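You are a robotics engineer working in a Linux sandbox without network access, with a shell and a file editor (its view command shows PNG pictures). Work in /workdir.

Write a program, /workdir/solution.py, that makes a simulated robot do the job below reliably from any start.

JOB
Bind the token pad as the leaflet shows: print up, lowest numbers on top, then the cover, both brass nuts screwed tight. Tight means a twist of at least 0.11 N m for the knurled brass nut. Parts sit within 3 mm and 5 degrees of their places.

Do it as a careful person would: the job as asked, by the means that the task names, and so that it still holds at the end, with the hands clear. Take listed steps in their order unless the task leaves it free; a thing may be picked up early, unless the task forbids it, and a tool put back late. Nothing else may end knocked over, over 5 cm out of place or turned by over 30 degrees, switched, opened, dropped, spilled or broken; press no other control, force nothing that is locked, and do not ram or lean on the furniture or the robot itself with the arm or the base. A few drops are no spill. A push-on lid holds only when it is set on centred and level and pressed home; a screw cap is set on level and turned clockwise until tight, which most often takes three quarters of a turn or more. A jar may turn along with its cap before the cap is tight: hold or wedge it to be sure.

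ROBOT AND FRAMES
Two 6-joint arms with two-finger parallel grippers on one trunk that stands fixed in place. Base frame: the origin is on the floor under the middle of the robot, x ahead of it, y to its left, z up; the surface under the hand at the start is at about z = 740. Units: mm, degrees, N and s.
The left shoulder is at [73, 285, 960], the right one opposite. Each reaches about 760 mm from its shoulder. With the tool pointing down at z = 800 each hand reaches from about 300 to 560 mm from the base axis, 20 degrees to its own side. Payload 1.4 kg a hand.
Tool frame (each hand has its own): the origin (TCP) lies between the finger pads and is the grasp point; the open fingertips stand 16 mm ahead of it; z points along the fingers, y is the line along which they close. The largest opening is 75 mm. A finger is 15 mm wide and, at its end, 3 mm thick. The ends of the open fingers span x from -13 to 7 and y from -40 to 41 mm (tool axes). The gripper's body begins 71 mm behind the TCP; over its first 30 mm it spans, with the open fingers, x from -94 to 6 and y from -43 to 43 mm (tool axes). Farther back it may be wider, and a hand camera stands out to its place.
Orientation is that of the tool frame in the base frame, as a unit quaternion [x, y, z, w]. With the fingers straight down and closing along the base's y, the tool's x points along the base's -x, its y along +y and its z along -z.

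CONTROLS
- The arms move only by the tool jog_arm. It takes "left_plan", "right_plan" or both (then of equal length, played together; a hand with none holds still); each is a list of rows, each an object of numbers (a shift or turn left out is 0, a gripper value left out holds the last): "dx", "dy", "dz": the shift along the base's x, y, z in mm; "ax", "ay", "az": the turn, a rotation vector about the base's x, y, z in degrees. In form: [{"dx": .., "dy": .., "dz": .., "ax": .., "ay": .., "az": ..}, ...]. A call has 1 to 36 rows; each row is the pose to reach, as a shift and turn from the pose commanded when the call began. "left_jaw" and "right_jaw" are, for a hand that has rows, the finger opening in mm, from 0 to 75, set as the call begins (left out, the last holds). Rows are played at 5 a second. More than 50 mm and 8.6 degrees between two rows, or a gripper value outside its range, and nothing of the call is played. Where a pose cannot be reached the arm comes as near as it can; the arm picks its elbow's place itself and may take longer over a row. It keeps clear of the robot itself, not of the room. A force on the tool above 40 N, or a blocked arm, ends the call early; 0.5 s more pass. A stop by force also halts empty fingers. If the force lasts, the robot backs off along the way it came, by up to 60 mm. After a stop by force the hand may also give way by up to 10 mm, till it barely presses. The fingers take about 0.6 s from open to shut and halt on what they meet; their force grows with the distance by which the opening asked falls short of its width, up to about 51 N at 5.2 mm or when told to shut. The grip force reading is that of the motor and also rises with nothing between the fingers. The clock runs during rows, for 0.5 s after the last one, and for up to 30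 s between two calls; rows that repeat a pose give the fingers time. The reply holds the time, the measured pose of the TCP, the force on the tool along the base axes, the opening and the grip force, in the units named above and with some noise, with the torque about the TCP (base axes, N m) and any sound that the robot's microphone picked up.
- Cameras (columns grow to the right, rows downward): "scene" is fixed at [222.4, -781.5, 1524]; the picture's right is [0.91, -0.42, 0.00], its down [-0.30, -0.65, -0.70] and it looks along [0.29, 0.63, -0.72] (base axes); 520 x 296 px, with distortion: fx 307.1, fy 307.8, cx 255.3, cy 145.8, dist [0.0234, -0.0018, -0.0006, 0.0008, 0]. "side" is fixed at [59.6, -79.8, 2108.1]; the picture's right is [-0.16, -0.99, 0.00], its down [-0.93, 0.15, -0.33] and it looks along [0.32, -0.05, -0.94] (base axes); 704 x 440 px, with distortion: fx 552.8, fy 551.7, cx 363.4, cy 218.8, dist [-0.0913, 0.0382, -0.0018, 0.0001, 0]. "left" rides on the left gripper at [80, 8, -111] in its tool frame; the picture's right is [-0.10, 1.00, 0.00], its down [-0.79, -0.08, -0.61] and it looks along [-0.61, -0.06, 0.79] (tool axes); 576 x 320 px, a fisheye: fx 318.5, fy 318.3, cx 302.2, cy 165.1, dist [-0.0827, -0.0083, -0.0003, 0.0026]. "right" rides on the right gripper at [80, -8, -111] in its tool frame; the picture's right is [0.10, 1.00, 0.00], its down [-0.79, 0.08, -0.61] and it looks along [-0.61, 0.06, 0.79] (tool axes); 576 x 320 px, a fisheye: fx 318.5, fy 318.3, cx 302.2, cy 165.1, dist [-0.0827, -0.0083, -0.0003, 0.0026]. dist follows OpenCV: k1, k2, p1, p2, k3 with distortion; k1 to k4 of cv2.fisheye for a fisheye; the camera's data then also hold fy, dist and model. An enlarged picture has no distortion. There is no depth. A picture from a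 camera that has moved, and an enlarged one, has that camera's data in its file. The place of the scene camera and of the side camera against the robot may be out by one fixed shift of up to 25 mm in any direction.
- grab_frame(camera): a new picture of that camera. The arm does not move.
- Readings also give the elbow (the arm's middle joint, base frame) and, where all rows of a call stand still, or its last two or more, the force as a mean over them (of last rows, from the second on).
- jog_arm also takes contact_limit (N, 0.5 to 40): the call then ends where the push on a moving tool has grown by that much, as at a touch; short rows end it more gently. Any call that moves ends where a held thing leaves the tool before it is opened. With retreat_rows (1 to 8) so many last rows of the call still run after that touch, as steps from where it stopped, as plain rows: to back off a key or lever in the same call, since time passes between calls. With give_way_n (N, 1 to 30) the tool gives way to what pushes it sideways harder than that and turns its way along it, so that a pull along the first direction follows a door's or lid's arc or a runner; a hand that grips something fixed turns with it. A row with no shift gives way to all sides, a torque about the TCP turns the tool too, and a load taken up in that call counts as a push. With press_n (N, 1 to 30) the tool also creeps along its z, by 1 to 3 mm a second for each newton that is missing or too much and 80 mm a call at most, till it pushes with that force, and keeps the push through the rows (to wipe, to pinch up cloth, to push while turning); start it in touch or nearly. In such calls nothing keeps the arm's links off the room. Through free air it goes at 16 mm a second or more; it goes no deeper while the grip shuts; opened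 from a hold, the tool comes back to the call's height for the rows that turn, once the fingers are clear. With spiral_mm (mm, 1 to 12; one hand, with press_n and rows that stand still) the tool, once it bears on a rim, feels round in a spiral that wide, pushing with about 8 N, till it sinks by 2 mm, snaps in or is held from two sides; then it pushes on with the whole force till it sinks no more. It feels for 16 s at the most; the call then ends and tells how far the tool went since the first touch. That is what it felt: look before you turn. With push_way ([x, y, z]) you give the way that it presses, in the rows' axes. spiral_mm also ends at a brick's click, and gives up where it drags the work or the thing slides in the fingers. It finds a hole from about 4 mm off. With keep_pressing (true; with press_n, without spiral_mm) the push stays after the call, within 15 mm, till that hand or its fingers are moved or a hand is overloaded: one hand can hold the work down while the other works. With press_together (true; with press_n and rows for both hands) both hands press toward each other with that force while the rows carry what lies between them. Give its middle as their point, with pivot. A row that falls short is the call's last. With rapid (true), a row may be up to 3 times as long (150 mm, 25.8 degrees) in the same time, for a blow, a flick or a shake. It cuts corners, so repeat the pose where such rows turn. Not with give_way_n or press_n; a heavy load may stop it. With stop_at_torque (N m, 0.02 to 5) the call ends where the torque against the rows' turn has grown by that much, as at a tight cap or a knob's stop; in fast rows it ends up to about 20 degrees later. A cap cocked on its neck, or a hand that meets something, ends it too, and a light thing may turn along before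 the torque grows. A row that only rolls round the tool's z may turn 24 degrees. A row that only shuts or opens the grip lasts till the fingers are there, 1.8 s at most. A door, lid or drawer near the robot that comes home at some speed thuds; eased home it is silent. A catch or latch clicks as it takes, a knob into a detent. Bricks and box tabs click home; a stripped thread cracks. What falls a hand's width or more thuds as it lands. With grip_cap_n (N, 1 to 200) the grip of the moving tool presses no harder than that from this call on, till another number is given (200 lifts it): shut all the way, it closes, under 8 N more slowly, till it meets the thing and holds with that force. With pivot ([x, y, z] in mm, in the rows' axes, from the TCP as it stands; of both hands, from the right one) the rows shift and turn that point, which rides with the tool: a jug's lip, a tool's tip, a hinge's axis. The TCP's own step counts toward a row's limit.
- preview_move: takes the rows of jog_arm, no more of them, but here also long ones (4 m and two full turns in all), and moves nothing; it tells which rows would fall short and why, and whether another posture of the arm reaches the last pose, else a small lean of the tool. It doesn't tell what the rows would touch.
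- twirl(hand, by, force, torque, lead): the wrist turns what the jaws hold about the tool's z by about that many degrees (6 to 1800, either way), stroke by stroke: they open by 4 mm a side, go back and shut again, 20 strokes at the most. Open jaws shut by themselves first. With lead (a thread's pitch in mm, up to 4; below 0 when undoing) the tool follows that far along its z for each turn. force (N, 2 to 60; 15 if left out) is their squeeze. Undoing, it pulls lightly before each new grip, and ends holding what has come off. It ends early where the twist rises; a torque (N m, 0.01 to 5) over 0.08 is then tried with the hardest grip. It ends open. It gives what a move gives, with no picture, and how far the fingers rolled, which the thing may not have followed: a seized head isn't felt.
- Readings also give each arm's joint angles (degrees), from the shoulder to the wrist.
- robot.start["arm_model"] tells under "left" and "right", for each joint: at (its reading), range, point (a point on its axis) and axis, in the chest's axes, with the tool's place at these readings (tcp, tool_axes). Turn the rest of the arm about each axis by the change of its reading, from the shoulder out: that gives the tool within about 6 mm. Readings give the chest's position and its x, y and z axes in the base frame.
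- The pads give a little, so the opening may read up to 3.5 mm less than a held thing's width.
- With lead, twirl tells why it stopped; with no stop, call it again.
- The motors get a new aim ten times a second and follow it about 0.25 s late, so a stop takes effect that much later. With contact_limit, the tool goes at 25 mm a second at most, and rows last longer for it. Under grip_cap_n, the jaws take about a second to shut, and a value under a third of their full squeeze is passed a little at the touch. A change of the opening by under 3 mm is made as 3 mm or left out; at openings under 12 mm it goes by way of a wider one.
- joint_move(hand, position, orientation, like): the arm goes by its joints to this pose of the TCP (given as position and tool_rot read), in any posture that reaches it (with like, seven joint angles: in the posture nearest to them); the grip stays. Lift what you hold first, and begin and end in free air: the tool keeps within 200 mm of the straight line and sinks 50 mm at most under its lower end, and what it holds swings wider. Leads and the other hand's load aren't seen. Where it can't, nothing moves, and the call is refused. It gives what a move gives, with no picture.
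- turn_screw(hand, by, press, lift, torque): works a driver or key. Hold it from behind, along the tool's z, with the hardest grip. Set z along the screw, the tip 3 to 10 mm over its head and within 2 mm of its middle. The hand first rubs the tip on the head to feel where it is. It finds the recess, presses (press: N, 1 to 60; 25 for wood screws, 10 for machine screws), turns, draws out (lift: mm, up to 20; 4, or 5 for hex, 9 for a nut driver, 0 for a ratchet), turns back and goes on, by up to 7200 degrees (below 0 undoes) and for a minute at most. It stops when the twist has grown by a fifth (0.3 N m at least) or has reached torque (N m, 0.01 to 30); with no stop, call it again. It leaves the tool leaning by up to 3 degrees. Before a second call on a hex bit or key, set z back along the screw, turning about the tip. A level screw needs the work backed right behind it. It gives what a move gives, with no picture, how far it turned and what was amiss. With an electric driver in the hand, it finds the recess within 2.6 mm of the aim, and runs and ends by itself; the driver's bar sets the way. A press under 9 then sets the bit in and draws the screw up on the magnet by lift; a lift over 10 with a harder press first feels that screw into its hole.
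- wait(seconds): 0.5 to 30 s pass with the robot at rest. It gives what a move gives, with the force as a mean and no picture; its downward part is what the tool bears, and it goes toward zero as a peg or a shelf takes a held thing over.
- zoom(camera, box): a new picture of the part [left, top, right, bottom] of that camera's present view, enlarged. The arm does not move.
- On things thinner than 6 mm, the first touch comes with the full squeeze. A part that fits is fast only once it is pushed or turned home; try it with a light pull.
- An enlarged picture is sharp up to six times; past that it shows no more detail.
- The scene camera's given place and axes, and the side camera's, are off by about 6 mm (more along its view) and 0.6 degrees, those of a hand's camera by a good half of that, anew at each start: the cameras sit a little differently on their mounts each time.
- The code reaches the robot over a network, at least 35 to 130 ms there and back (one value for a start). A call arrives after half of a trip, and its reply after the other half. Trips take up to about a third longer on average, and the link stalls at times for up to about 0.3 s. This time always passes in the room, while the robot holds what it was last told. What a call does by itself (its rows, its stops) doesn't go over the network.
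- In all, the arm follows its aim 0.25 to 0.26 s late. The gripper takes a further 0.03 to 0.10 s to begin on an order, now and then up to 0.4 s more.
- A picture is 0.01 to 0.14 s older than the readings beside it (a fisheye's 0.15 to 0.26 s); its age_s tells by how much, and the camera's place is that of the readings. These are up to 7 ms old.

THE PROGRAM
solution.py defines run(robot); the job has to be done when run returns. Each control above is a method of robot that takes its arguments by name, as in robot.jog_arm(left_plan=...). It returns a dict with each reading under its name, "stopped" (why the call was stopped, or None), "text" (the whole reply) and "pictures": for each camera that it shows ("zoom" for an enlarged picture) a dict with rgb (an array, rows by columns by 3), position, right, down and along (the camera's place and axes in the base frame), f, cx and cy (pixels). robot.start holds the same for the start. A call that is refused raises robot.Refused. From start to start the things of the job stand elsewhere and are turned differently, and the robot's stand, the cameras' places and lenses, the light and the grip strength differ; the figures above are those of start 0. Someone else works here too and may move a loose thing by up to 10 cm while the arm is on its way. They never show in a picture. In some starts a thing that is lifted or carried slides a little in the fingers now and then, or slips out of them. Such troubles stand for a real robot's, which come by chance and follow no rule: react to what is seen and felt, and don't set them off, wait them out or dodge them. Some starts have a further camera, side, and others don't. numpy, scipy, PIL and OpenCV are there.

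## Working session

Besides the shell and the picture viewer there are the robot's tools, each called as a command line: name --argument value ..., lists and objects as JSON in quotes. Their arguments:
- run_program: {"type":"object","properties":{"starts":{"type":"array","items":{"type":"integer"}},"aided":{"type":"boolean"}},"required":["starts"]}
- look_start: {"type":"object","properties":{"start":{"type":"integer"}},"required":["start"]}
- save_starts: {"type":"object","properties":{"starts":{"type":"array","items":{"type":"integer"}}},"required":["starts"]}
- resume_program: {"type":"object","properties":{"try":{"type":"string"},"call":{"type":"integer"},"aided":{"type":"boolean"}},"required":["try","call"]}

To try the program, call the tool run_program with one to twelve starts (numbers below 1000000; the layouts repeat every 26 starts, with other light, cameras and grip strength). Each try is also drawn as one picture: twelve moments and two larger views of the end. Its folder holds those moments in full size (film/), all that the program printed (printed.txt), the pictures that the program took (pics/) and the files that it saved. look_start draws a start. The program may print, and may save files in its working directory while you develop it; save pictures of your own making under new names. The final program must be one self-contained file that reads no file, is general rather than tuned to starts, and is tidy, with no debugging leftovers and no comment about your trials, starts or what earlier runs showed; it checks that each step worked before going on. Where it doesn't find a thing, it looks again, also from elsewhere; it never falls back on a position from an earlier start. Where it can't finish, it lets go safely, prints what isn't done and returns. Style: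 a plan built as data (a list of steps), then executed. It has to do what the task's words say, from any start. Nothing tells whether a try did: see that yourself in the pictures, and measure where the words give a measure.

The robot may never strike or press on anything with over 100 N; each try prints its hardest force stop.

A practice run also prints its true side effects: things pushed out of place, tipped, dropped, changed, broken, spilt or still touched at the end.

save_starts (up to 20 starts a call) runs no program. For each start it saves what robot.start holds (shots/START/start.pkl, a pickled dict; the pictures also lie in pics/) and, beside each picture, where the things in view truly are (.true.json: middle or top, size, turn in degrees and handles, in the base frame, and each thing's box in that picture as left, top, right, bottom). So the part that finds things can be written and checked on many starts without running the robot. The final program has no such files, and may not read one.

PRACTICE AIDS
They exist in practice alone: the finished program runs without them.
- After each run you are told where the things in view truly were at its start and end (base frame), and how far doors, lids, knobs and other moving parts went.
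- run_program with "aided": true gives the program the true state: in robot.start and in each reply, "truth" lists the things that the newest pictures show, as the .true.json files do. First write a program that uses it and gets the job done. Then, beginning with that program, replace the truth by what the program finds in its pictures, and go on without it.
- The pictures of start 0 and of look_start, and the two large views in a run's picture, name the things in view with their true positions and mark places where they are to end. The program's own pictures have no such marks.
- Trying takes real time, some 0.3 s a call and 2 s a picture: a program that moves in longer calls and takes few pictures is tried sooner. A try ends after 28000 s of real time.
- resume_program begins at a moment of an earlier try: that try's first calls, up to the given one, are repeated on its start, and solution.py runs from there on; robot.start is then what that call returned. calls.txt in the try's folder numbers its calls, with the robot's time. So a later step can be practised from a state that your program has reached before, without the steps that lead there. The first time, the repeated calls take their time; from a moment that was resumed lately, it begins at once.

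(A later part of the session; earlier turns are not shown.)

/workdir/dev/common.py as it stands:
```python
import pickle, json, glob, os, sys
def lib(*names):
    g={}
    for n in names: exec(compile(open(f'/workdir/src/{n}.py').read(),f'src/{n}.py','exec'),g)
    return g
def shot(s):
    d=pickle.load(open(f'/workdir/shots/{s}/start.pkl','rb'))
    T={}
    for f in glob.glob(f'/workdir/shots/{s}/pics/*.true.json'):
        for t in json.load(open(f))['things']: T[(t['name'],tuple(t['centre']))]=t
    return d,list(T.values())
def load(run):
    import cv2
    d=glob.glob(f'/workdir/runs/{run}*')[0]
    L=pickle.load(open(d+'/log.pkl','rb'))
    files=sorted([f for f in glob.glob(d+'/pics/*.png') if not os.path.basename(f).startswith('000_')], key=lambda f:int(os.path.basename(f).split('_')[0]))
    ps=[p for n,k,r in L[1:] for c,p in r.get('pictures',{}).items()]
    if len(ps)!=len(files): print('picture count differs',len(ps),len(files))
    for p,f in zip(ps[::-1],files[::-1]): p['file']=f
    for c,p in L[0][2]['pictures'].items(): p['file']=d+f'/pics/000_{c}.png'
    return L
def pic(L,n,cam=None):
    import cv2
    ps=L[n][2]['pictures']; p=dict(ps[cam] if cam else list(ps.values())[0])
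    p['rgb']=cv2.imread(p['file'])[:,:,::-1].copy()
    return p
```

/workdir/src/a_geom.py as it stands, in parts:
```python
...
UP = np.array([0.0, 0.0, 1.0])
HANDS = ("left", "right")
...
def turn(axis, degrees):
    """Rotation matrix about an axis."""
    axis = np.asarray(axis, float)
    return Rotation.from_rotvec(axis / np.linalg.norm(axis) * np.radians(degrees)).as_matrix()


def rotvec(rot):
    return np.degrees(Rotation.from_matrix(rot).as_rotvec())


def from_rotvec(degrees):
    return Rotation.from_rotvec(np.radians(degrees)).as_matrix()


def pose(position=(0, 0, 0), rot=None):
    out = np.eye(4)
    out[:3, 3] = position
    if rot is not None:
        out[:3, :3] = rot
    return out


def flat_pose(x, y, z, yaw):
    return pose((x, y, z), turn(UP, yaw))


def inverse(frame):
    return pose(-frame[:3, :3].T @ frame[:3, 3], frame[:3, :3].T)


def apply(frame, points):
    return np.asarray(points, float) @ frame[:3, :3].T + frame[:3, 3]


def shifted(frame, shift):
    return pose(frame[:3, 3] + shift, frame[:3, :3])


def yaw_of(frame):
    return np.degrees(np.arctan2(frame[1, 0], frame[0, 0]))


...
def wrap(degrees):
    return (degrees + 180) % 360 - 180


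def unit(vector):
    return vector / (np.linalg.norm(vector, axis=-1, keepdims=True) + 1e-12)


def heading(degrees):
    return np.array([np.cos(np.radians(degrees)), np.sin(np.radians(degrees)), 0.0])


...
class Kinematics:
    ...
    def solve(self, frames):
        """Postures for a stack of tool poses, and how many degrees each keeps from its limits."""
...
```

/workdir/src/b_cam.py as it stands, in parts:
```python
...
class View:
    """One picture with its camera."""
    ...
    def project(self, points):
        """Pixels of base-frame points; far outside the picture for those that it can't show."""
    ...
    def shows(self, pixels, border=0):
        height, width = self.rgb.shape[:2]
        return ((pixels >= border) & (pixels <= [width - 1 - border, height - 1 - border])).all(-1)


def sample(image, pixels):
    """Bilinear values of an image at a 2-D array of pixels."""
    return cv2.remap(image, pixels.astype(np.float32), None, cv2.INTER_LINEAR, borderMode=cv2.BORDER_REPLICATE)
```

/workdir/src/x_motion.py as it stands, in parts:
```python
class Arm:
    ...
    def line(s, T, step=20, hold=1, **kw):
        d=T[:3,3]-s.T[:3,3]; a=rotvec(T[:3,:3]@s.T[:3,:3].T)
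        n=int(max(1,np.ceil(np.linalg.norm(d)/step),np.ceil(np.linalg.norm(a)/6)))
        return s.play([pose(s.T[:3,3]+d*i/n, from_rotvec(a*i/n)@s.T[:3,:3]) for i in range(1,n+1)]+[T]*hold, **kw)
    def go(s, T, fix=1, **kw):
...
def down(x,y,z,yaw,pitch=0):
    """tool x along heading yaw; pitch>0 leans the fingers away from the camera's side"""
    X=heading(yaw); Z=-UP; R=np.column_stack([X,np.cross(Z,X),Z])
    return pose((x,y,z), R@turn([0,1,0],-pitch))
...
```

View /workdir/dev/t.png

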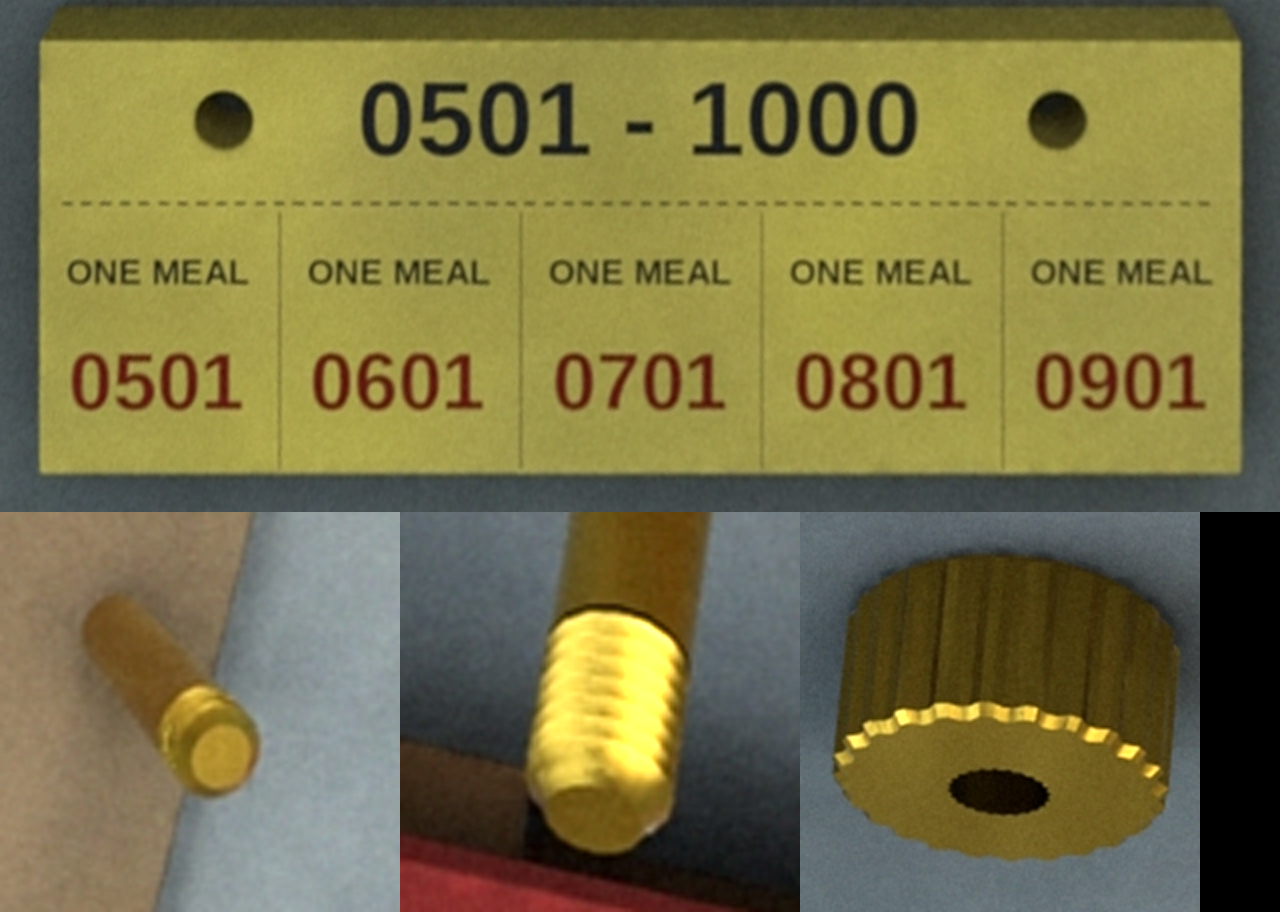

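```bash
cd /workdir; cat > src/c_vision.py <<'E'


# ------------------------------------------------------------------- parts

TABLE = 740.0
LENGTH, WIDTH = 150.0, 54.0
HOLES = np.array([[-52.0, 17.0, 0.0], [52.0, 17.0, 0.0]])
HOLE_RADIUS, POST_RADIUS, POST_TOP = 3.67, 3.0, 55.0
NUT_RADIUS, NUT_HEIGHT = 11.0, 11.0
THICKNESS = {"board": 3.0, "blue": 10.0, "green": 10.0, "yellow": 10.0, "pink": 10.0, "cover": 3.0}

# hue (middle, half width), least saturation and least value, against the table's grey
COLOURS = {"board": (29, 9, 0.27, 0.30), "blue": (213, 16, 0.20, 0.45), "green": (126, 24, 0.14, 0.45),
           "yellow": (48, 9, 0.35, 0.45), "pink": (334, 16, 0.20, 0.45), "cover": (2, 11, 0.38, 0.30),
           "brass": (42, 12, 0.42, 0.12)}


def gripper_hulls(width):
    """Corner points, in the tool frame, of both fingers and of the gripper's body."""
    hulls = []
    for side in (-1, 1):
        inner = side * width / 2
        hulls.append([(x, inner + side * y, z) for x, y, z in (
            (8, 0, 17), (-10, 0, 17), (8, 5, 17), (-10, 5, 17), (8, 14, -20), (-45, 0, -20),
            (8, 0, -71), (-96, 0, -62), (8, 34, -62), (-96, 34, -62))])
    hulls.append([(x, y, z) for x in (-96, 8) for y in (-60, 60) for z in (-64, -100)])
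    return [np.array(hull, float) for hull in hulls]


def read_colours(view, cast=None, tool=None, width=75.0):
    """Gives the view its colours against the table's grey, and a mask of what the gripper leaves free."""
    view.free = np.ones(view.rgb.shape[:2], np.uint8)
    if tool is not None:
        for hull in gripper_hulls(width):
            dense = (hull[:, None] + (hull - hull[:, None]) * np.linspace(0, 1, 5)[:, None, None, None])
            pixels = view.project(apply(tool, dense.reshape(-1, 3)))
            pixels = pixels[(abs(pixels) < 1.5e4).all(1)]
            cv2.fillConvexPoly(view.free, cv2.convexHull(pixels.round().astype(np.int32)), 0)
    view.smooth = cv2.GaussianBlur(view.rgb, (0, 0), 0.7)
    pixels = view.project(table_grid((470, -60), (260, 480), 4.0, TABLE))
    seen = view.shows(pixels) & (sample(view.free, pixels) > 0)
    colours = sample(view.smooth, pixels)[seen] if seen.sum() > 200 else view.smooth[view.free > 0]
    if cast is None:
        light = colours[colours.mean(1) >= np.percentile(colours.mean(1), 40)]
        cast = np.median(light / light.mean(1, keepdims=True), 0)
    colours = colours / cast
    grey = colours[np.ptp(colours, axis=1) < 0.16 * colours.max(1)]
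    level = np.percentile((grey if len(grey) > 50 else colours).mean(1), 65)
    view.cast = cast
    view.hsv = cv2.cvtColor((view.smooth / (cast * max(level, 20))).astype(np.float32), cv2.COLOR_RGB2HSV)
    return view


def table_grid(middle, half, step, height):
    """Points of a level grid; rows go along x and columns along y."""
    xs, ys = (m + np.arange(-int(h / step), int(h / step) + 1) * step for m, h in zip(middle, half))
    return np.stack(np.meshgrid(xs, ys, [height], indexing="ij"), -1)[:, :, 0]


def coloured(hsv, name):
    hue, spread, saturation, value = COLOURS[name]
    return (abs(wrap(hsv[..., 0] - hue)) < spread) & (hsv[..., 1] > saturation) & (hsv[..., 2] > value)


def filled(mask):
    """The mask with its print, labels and holes filled in."""
    out = cv2.morphologyEx(mask.astype(np.uint8), cv2.MORPH_OPEN, np.ones((2, 2), np.uint8), anchor=(0, 0))
    out = (cv2.dilate(out, np.ones((5, 5), np.uint8)) > 0) & mask
    out = cv2.morphologyEx(out.astype(np.uint8), cv2.MORPH_CLOSE, np.ones((3, 3), np.uint8))
    cv2.drawContours(out, cv2.findContours(out, cv2.RETR_EXTERNAL, cv2.CHAIN_APPROX_SIMPLE)[0], -1, 1, -1)
    return out.astype(np.float32)


def slab_outline(thickness, eye, silhouette):
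    """Points on a slab's edges with their outward directions and the number of their edge."""
    points, outward, edge = [], [], []
    for number, (out, reach, half) in enumerate((((1, 0, 0), LENGTH, WIDTH), ((-1, 0, 0), LENGTH, WIDTH),
                                                 ((0, 1, 0), WIDTH, LENGTH), ((0, -1, 0), WIDTH, LENGTH))):
        out = np.array(out, float)
        along = np.linspace(2.5 - half / 2, half / 2 - 2.5, 24 if half == WIDTH else 44)
        drop = thickness if silhouette and eye @ out > reach / 2 else 0.0
        points.append(out * reach / 2 + along[:, None] * np.cross(UP, out) - drop * UP)
        outward.append(np.tile(out, (len(along), 1)))
        edge.append(np.full(len(along), number))
    return np.vstack(points), np.vstack(outward), np.concatenate(edge)


def ring(count):
    angles = np.arange(count) * 2 * np.pi / count
    return np.column_stack([np.cos(angles), np.sin(angles), np.zeros(count)])


def hole_outline():
    return (np.vstack([hole + HOLE_RADIUS * ring(16) for hole in HOLES]), np.tile(-ring(16), (2, 1)),
            np.repeat([4, 5], 16))


def image_normals(view, frame, points, outward, along=None):
    """Where edge points show, and the picture's directions across their edges."""
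    along = np.cross(UP, outward) if along is None else along
    pixels = view.project(apply(frame, points))
    tangent = unit(view.project(apply(frame, points + 0.2 * along)) - pixels)
    normals = tangent[:, ::-1] * [1, -1]
    sign = np.sign(((view.project(apply(frame, points + 0.2 * outward)) - pixels) * normals).sum(1))
    return pixels, normals * sign[:, None]


def in_the_open(view, pixels, normals):
    probes = pixels[:, None] + normals[:, None] * np.array([-4, 0, 4])[:, None]
    return (view.shows(probes) & (sample(view.free, probes) > 0)).all(1)


def mask_edges(view, mask, pixels, normals, reach):
    """How far along the normals the mask ends."""
    steps = np.arange(-reach - 4, reach + 5)
    profile = sample(mask, pixels[:, None] + normals[:, None] * steps[:, None])
    total = np.cumsum(profile, 1)
    drop = (2 * total[:, 4:-4] - total[:, :-8] - total[:, 8:]) / 4
    best = (drop - 0.25 * abs(steps[4:-4]) / reach).argmax(1)
    offsets = steps[4:-4][best] + 0.5
    found = drop[np.arange(len(best)), best] > 0.6
    return offsets, found & in_the_open(view, pixels + normals * offsets[:, None], normals)


def colour_edges(view, pixels, normals, reach=3.5):
    """How far along the normals the colour has half left that of the inside."""
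    steps = np.arange(-reach - 1, reach + 0.1, 0.5)
    profile = sample(view.smooth, pixels[:, None] + normals[:, None] * steps[:, None])
    change = np.linalg.norm(profile - profile[:, :3].mean(1, keepdims=True), axis=2)
    half = change.max(1) / 2
    after = np.maximum((change > half[:, None]).argmax(1), 1)
    rows = np.arange(len(after))
    low, high = change[rows, after - 1], change[rows, after]
    offsets = steps[after - 1] + 0.5 * (half - low) / np.maximum(high - low, 1e-3)
    return offsets, (half > 6) & (abs(offsets) < reach - 1) & in_the_open(view, pixels, normals)


def adjust(view, frame, points, normals, targets, prior, leeway, tolerance):
    """Moves a frame till its edge points show on their targets; leeway is the prior's spread."""
    for _ in range(4):
        world = apply(frame, points)
        pixels = view.project(world)
        errors = ((pixels - targets) * normals).sum(1)
        slopes = np.stack([((view.project(world + 0.01 * axis) - pixels) * normals).sum(1) / 0.01
                           for axis in np.eye(3)], 1)
        jacobian = np.hstack([slopes, np.radians(np.cross(world - frame[:3, 3], slopes))])
        weights = 1 / (1 + (errors / tolerance) ** 2) ** 2 / (2 * tolerance) ** 2
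        away = np.concatenate([frame[:3, 3] - prior[:3, 3], rotvec(frame[:3, :3] @ prior[:3, :3].T)])
        information = jacobian.T @ (jacobian * weights[:, None]) + np.diag(1 / leeway ** 2)
        step = -np.linalg.solve(information, jacobian.T @ (weights * errors) + away / leeway ** 2)
        frame = pose(frame[:3, 3] + step[:3], from_rotvec(step[3:]) @ frame[:3, :3])
    return frame, errors, np.sqrt(np.diag(np.linalg.inv(information)))


class Fit:
    """A slab's frame (the middle of its top, y toward the holes) and how well the picture bears it out."""

    def __init__(self, frame, support, spread):
        self.frame, self.support, self.spread = frame, support, spread
        self.good = bool(support[:4].sum() > 1.5 and spread[:3].max() < 2.0 and spread[3:].max() < 1.5)


def fit_slab(view, name, guess, leeway=(40, 40, 15, 6, 6, 20), reach=24, holes=True):
    leeway, frame = np.array(leeway, float), guess
    mask = filled(coloured(view.hsv, name))
    for span in [r for r in (48, 24, 24, 12, 8, 4) if r <= reach]:
        eye = apply(inverse(frame), view.pose[:3, 3])
        points, outward, _ = slab_outline(THICKNESS[name], eye, True)
        pixels, normals = image_normals(view, frame, points, outward)
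        offsets, found = mask_edges(view, mask, pixels, normals, span)
        targets = pixels + normals * offsets[:, None]
        frame = adjust(view, frame, points[found], normals[found], targets[found], guess, leeway,
                       max(span / 2, 1.5))[0]
    for tolerance in (2.0, 1.0, 0.6):
        outline = slab_outline(THICKNESS[name], frame[:3, 3], False)
        if holes and name != "board":
            outline = [np.concatenate(pair) for pair in zip(outline, hole_outline())]
        points, outward, edge = outline
        pixels, normals = image_normals(view, frame, points, outward)
        offsets, found = colour_edges(view, pixels, normals)
        found &= sample(mask, (pixels - 4 * normals)[None])[0] > 0.5
        targets = pixels + normals * offsets[:, None]
        frame, errors, spread = adjust(view, frame, points[found], normals[found], targets[found], guess,
                                       leeway, tolerance)
    support = np.bincount(edge[found][abs(errors) < 0.8], minlength=6) / np.maximum(np.bincount(edge, minlength=6), 1)
    return Fit(frame, support, spread)


def search_slab(view, name, height, middle=(490, -70), half=(340, 600), step=4.0):
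    """The level place that explains most of a slab's colour, and the share of the slab that shows."""
    grid = table_grid(middle, half, step, height)
    pixels = view.project(grid)
    seen = view.shows(pixels) & (sample(view.free, pixels) > 0)
    hsv = sample(view.hsv, pixels.round())
    own = (sample(filled(coloured(view.hsv, name)), pixels) > 0.5) & seen
    if own.sum() * step ** 2 < 800:
        return None, 0.0
    bare = seen & ~own & (hsv[..., 2] > 0.6)
    paper = seen & ~own & (hsv[..., 2] > 1.35) & (hsv[..., 1] < 0.22)
    inside = own.astype(np.float32) - bare
    around = own.astype(np.float32) * 0.7 + paper * 0.7
    span = np.arange(-int(95 / step), int(95 / step) + 1) * step
    best = (0.0, None)
    for yaw in range(0, 180, 5):
        along, across = (abs(span[:, None] * d[0] + span * d[1]) for d in (heading(yaw), heading(yaw + 90)))
        beyond = np.maximum(along - LENGTH / 2, across - WIDTH / 2)
        body = np.clip(0.5 - beyond / step, 0, 1).astype(np.float32)
        band = ((beyond > 5) & (beyond < 16)).astype(np.float32)
        score = (cv2.filter2D(inside, -1, body, borderType=cv2.BORDER_CONSTANT)
                 - cv2.filter2D(around, -1, band, borderType=cv2.BORDER_CONSTANT)) / body.sum()
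        if score.max() > best[0]:
            best = (float(score.max()), flat_pose(*grid[np.unravel_index(score.argmax(), score.shape)], yaw))
    return best[1], best[0]
E
cat > dev/draw.py <<'E'
def draw_fit(G,v,name,F,im=None,col=(0,0,255)):
    import numpy as np, cv2
    if im is None:
        im=v.rgb[:,:,::-1].astype(np.uint8).copy()
        c=cv2.findContours(v.free,cv2.RETR_LIST,cv2.CHAIN_APPROX_SIMPLE)[0]; cv2.drawContours(im,c,-1,(255,0,255),1)
    if F is None: return im
    P=np.vstack([G['slab_outline'](10,F[:3,3],False)[0],G['hole_outline']()[0]])
    for p in v.project(G['apply'](F,P)):
        if abs(p).max()<5000: cv2.circle(im,(int(p[0]*16),int(p[1]*16)),12,col,-1,cv2.LINE_AA,4)
    return im
def tile(ims,cols,out='t.png',sc=1.0):
    import numpy as np, cv2
    ims=[cv2.resize(i,None,fx=sc,fy=sc,interpolation=cv2.INTER_AREA) for i in ims]
    H=max(i.shape[0] for i in ims); W=max(i.shape[1] for i in ims); o=[]
    for i in ims:
        c=np.zeros((H,W,3),np.uint8); c[:i.shape[0],:i.shape[1]]=i; o.append(c)
    while len(o)%cols: o.append(o[0]*0)
    cv2.imwrite(out,np.vstack([np.hstack(o[i:i+cols]) for i in range(0,len(o),cols)]))
def last_reading(L,n):
    while 'time' not in L[n][2] or 'left_position' not in L[n][2]: n-=1
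    return L[n][2]
E
cat > dev/t_fit.py <<'E'
from common import *; from draw import *
G=lib('a_geom','b_cam','c_vision'); globals().update(G)
import time
np.set_printoptions(suppress=True,precision=2,linewidth=170)
L=load('005'); ims=[]
T={t['name']:t for t in L[0][2]['truth']}
cast=read_colours(View(pic(L,0,'right'))).cast
for n,name,key in [(5,'green','green token wad'),(8,'green','green token wad'),(11,'green','green token wad'),(16,'board','back board'),(19,'board','back board'),(22,'board','back board'),(25,'board','back board'),(28,'board','back board'),(28,'cover','red pad cover'),(31,'cover','red pad cover'),(34,'cover','red pad cover')]:
    r=last_reading(L,n); tool=pose(r['right_position'],Rotation.from_quat(r['right_tool_rot']).as_matrix())
    t0=time.time()
    v=read_colours(View(pic(L,n)),cast,tool,r['right_width'])
    t=T[key]; top=t['foot_top_z'][0]+THICKNESS[name]
    F0,sc=search_slab(v,name,top,t['centre'][:2],(170,170))
    if abs(wrap(yaw_of(F0)-t['yaw']))>90: F0=F0@pose(rot=turn(UP,180))
    f=fit_slab(v,name,F0)
    true=flat_pose(*t['centre'][:2],top,t['yaw'])
    true_tool=true@inverse(f.frame)@tool
    print(n,name,round(sc,2),f.good,f.support,f.spread,'| dp',true_tool[:3,3]-tool[:3,3],'dr',rotvec(true_tool[:3,:3]@tool[:3,:3].T), round(time.time()-t0,2))
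    ims.append(draw_fit(G,v,name,f.frame,draw_fit(G,v,name,F0,col=(255,255,0))))
tile(ims,4,sc=0.75)
E
cd dev; python3 t_fit.py
```

```text
5 green 0.85 True [0.   1.   0.89 0.93 1.   1.  ] [0.17 0.08 0.49 0.8  0.37 0.08] | dp [ 4.38 -0.25 -1.24] dr [ 0.4  -1.03  2.7 ] 0.11
8 green 0.9 True [0.   1.   0.91 0.98 1.   1.  ] [0.15 0.06 0.3  0.57 0.24 0.07] | dp [ 4.99 -1.33 -1.19] dr [ 0.48 -0.99  2.51] 0.11
11 green 0.93 True [0.   1.   0.93 1.   1.   1.  ] [0.12 0.06 0.19 0.42 0.16 0.05] | dp [ 4.84 -1.11 -1.2 ] dr [ 0.5  -0.96  2.6 ] 0.1
16 board 0.82 True [0.58 0.25 0.75 1.   0.   0.  ] [0.41 0.37 0.56 0.81 0.35 0.47] | dp [ 5.14  0.95 -2.9 ] dr [ 0.43 -0.8   2.75] 0.1
19 board 0.93 True [1.   0.75 0.77 1.   0.   0.  ] [0.15 0.29 0.25 0.62 0.31 0.26] | dp [ 4.85  2.72 -2.92] dr [ 0.3  -0.9   2.91] 0.1
22 board 0.91 True [0.92 0.   0.89 0.93 0.   0.  ] [0.17 0.89 0.55 0.7  0.94 0.1 ] | dp [-0.92 -2.26 -1.1 ] dr [ 0.52 -0.9   2.94] 0.1
25 board 0.9 True [0.   0.88 0.84 0.98 0.   0.  ] [0.2  0.87 0.51 0.69 0.91 0.12] | dp [ 1.66  5.39 -1.15] dr [ 0.39 -0.67  2.68] 0.1
28 board 0.94 True [1.   1.   0.91 1.   0.   0.  ] [0.21 0.19 0.21 0.35 0.18 0.26] | dp [4.63 1.31 0.45] dr [-0.64 -0.89  2.94] 0.1
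28 cover 0.39 False [0.   0.92 0.   0.34 0.   0.  ] [27.08  6.58 10.97  1.83  5.88  1.44] | dp [-129.18   58.45   -4.76] dr [-6.39 -0.79 -3.7 ] 0.1
31 cover 0.91 True [1.   1.   1.   1.   0.88 0.88] [0.4  0.13 0.25 0.24 0.16 0.34] | dp [3.67 0.49 4.03] dr [-1.14 -0.61  2.86] 0.1
34 cover 0.89 True [1.   1.   0.91 1.   0.88 0.88] [0.29 0.14 0.17 0.2  0.13 0.28] | dp [3.74 0.01 3.59] dr [-1.16 -0.64  2.77] 0.11
```

View /workdir/dev/t.png

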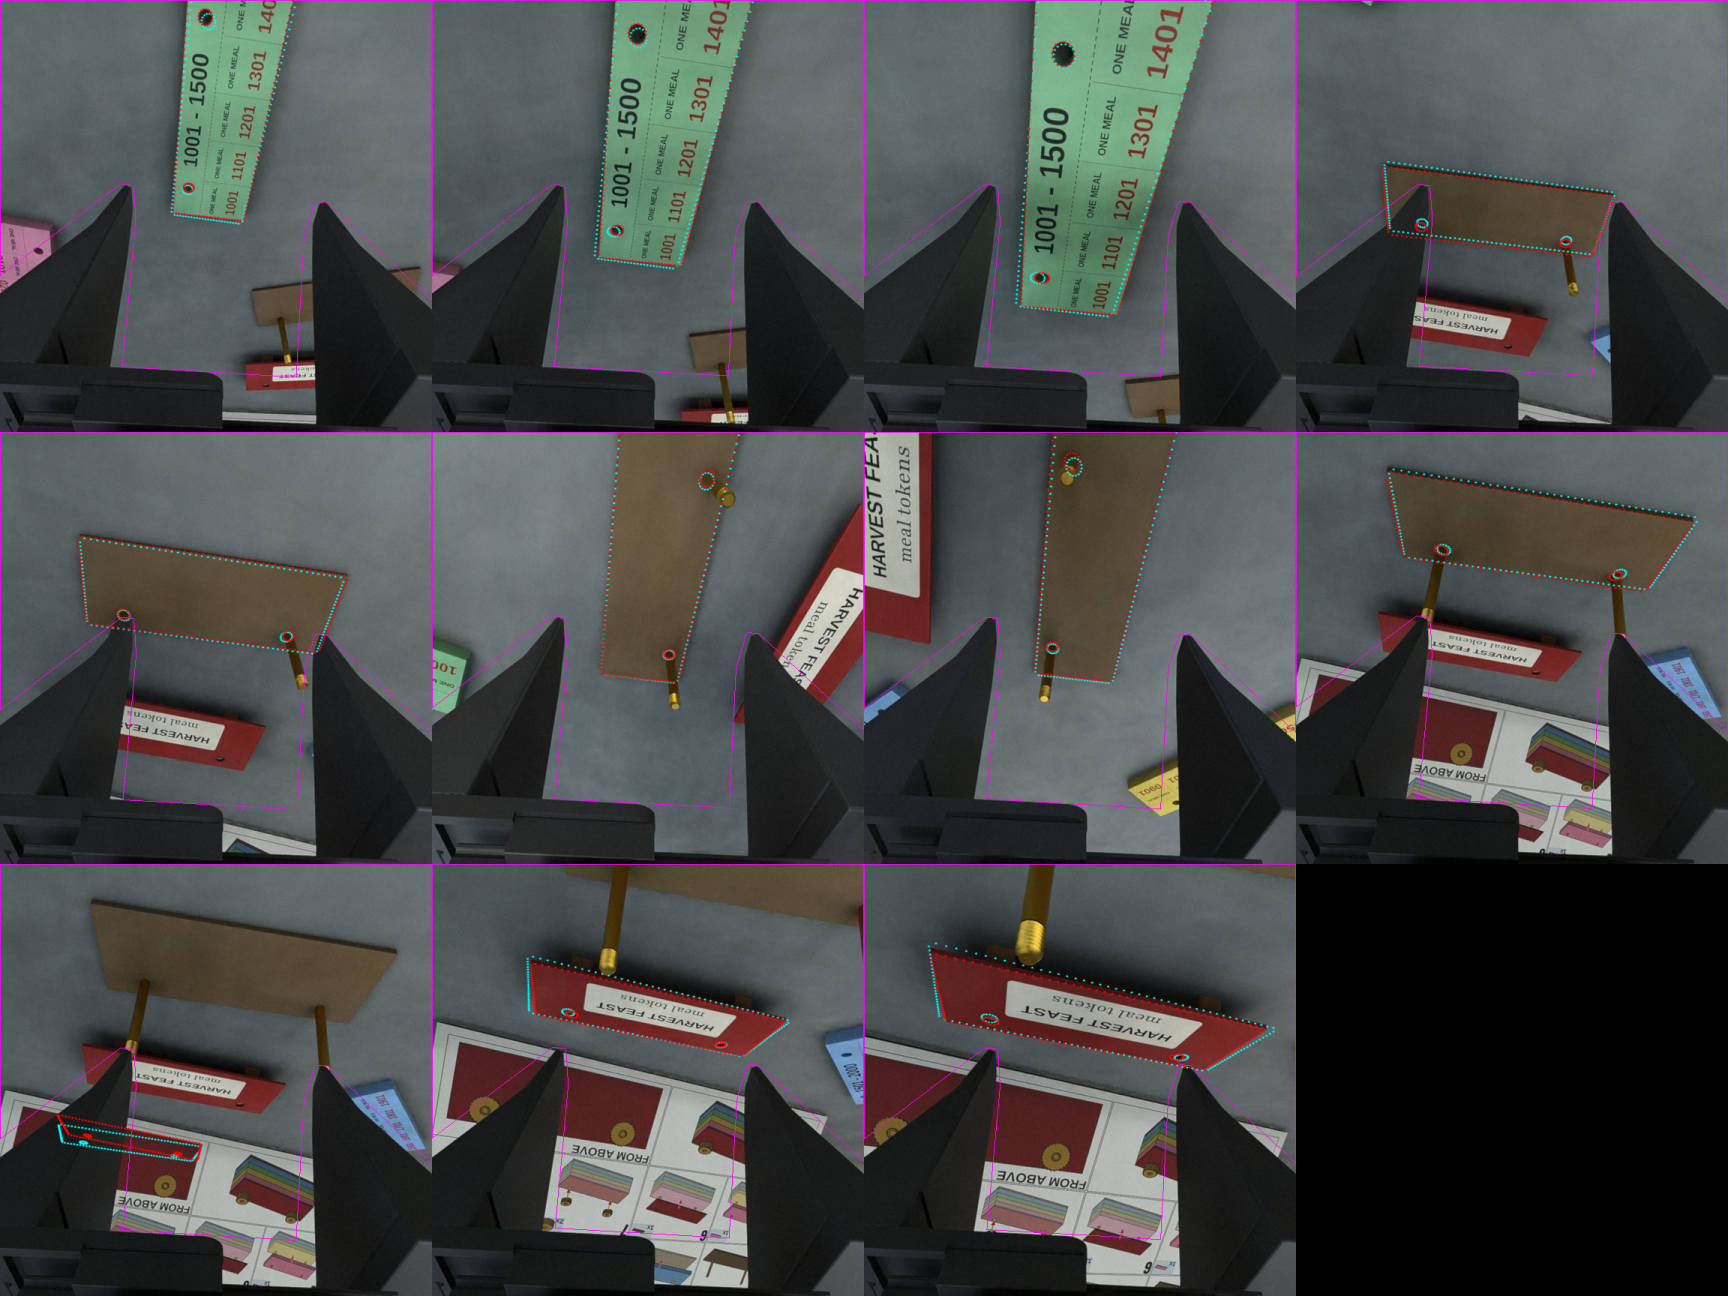

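```bash
cd /workdir; cat >> src/x_motion.py <<'E'

def zoom_on(robot, A, pts, margin=0.06):
    p=START['pictures'][A.hand]; v=View(p)
    T0=pose(START[A.hand+'_position'], Rotation.from_quat(START[A.hand+'_tool_rot']).as_matrix())
    v.pose=A.T@inverse(T0)@v.pose
    l=apply(inverse(v.pose),pts); u=l[:,:2]/np.maximum(l[:,2:],20)
    lo,hi=u.min(0),u.max(0); c=(lo+hi)/2; h=min((hi-lo).max()/2+margin,0.9)
    e=v.project(apply(v.pose,np.array([[c[0]-h,c[1],1],[c[0]+h,c[1],1]])*100))
    y=float(np.clip(e[:,1].mean(),12,306))
    box=[int(max(e[0,0],0)),int(y-10),int(min(e[1,0],575)),int(y+10)]
    return robot.zoom(camera=A.hand,box=box)['pictures']['zoom']
def corners(F,m=0):
    return apply(F,[[sx*(75+m),sy*(27+m),0] for sx in (-1,1) for sy in (-1,1)])
E
cat > dev/e2.py <<'E'

def run(robot):
    global TRUTH, START
    START=robot.start; TRUTH=robot.start['truth']
    A={h:Arm(robot,h) for h in HANDS}
    rng=np.random.default_rng(1)
    park={'left':down(270,420,930,205),'right':down(270,-420,930,155)}
    for h in HANDS: A[h].go(park[h])
    for h in HANDS:
        a=A[h]
        W=sorted([t for t in TRUTH if 'wad' in t['name']],key=lambda t:abs(np.hypot(*(np.array(t['centre'][:2])-a.kin.base[:2]))-380))
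        for t,cnt in zip(W[:2],(14,6)):
            F=flat_pose(*t['centre'][:2],750,t['yaw']); name=t['name'].split()[0]
            az=np.degrees(np.arctan2(*(F[1::-1,3]-a.kin.base[1::-1])))
            def shot(tag):
                zoom_on(robot,a,corners(F,10)); LOG.log[-1][2]['tag']=(h,name,F,tag)
            k=0
            for i in range(2000):
                T=down(*(F[:2,3]+rng.uniform(-25,25,2)),rng.uniform(825,890),az+180+rng.uniform(-110,110),rng.uniform(-15,30))
                T=pose(T[:3,3]-T[:3,2]*[40,40,0],T[:3,:3])
                if a.kin.solve(T)[1]<4: continue
                a.go(T); shot('big'); k+=1
                if k>=cnt: break
            if cnt==14:
                T=max([down(*F[:2,3],825,t['yaw']+f,p) for f in (0,180) for p in (0,10)],key=lambda T:a.kin.solve(T)[1])
                a.go(T); shot('small')
                for d in ([10,0,0],[0,0,0],[-10,0,0],[0,0,0],[0,10,0],[0,0,0],[0,-10,0],[0,0,0],[0,0,10],[0,0,0],[0,0,-10],[0,0,0]):
                    a.line(shifted(T,d),hold=2); shot('small')
                for ax in range(3):
                    for s in (3,0,-3,0):
                        a.line(T@pose(rot=turn(np.eye(3)[ax],s)),hold=2); shot('small')
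        a.go(shifted(a.T,[0,0,40])); a.go(park[h])
E
cat > mk.sh <<'E'
#!/bin/sh
cat src/a_geom.py src/b_cam.py src/c_vision.py src/x_motion.py "$@" dev/harness.py > solution.py
E
chmod +x mk.sh; ./mk.sh dev/e2.py
```

```text
(no output)
```

run_program --starts '[0,6,9]' --aided true

```text
start 0: the program ran to its end; ended at 250 s after 234 calls; force stops 0; side effects: none; picture: runs/006_start0/film.png
truly, at the start (base frame, mm): back board middle [492.0, -178.0, 767.0], turned -77.0 degrees; blue token wad middle [608.0, 23.0, 745.0], turned -124.0 degrees; green token wad middle [321.0, -291.0, 745.0], turned 174.0 degrees; yellow token wad middle [329.0, -61.0, 745.0], turned 60.0 degrees; pink token wad middle [480.0, -463.0, 745.0], turned -11.0 degrees; red pad cover middle [601.0, -179.0, 755.0], turned -84.0 degrees; knurled brass nut middle [648.0, 178.0, 745.0], turned -53.0 degrees; knurled brass nut middle [663.0, -483.0, 745.0], turned 33.0 degrees; cover rest middle [601.0, -179.0, 747.0], turned -84.0 degrees
truly, at the end (base frame, mm): back board middle [492.0, -178.0, 767.0], turned -77.0 degrees; blue token wad middle [608.0, 23.0, 745.0], turned -124.0 degrees; green token wad middle [321.0, -291.0, 745.0], turned 174.0 degrees; yellow token wad middle [329.0, -61.0, 745.0], turned 60.0 degrees; pink token wad middle [480.0, -463.0, 745.0], turned -11.0 degrees; red pad cover middle [601.0, -179.0, 755.0], turned -84.0 degrees; knurled brass nut middle [648.0, 178.0, 745.0], turned -53.0 degrees; knurled brass nut middle [663.0, -483.0, 745.0], turned 33.0 degrees
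real 221 calls 234

start 6: the program ran to its end; ended at 267 s after 234 calls; force stops 0; side effects: none; picture: runs/006_start6/film.png
truly, at the start (base frame, mm): back board middle [480.0, -13.0, 767.0], turned 172.0 degrees; blue token wad middle [525.0, 298.0, 745.0], turned -128.0 degrees; green token wad middle [345.0, -125.0, 745.0], turned -98.0 degrees; yellow token wad middle [348.0, 117.0, 745.0], turned -135.0 degrees; pink token wad middle [599.0, -290.0, 745.0], turned -52.0 degrees; red pad cover middle [634.0, 21.0, 755.0], turned -103.0 degrees; knurled brass nut middle [570.0, 187.0, 745.0], turned -154.0 degrees; knurled brass nut middle [509.0, -147.0, 745.0], turned 101.0 degrees
truly, at the end (base frame, mm): back board middle [480.0, -13.0, 767.0], turned 172.0 degrees; blue token wad middle [525.0, 298.0, 745.0], turned -128.0 degrees; green token wad middle [345.0, -125.0, 745.0], turned -98.0 degrees; yellow token wad middle [348.0, 117.0, 745.0], turned -135.0 degrees; pink token wad middle [599.0, -290.0, 745.0], turned -52.0 degrees; red pad cover middle [634.0, 21.0, 755.0], turned -103.0 degrees; knurled brass nut middle [570.0, 187.0, 745.0], turned -154.0 degrees; knurled brass nut middle [509.0, -147.0, 745.0], turned 101.0 degrees
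real 224 calls 234

start 9: the program ran to its end; ended at 259 s after 234 calls; force stops 0; side effects: none; picture: runs/006_start9/film.png
truly, at the start (base frame, mm): back board middle [509.0, -59.0, 767.0], turned 99.0 degrees; blue token wad middle [540.0, 213.0, 745.0], turned 31.0 degrees; green token wad middle [416.0, -325.0, 745.0], turned -174.0 degrees; yellow token wad middle [364.0, -122.0, 745.0], turned -157.0 degrees; pink token wad middle [656.0, -317.0, 745.0], turned -78.0 degrees; red pad cover middle [618.0, -6.0, 755.0], turned -74.0 degrees; knurled brass nut middle [345.0, 94.0, 745.0], turned -20.0 degrees; knurled brass nut middle [480.0, -182.0, 745.0], turned 54.0 degrees
truly, at the end (base frame, mm): back board middle [509.0, -59.0, 767.0], turned 99.0 degrees; blue token wad middle [540.0, 213.0, 745.0], turned 31.0 degrees; green token wad middle [416.0, -325.0, 745.0], turned -174.0 degrees; yellow token wad middle [364.0, -122.0, 745.0], turned -157.0 degrees; pink token wad middle [656.0, -317.0, 745.0], turned -78.0 degrees; red pad cover middle [618.0, -6.0, 755.0], turned -74.0 degrees; knurled brass nut middle [345.0, 94.0, 745.0], turned -20.0 degrees; knurled brass nut middle [480.0, -182.0, 745.0], turned 54.0 degrees
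margin -0.9479997230635862 [-52.2933624   63.88557375  73.98957431 174.05644598  -5.91692501
 -40.58760805]
real 217 calls 234
```

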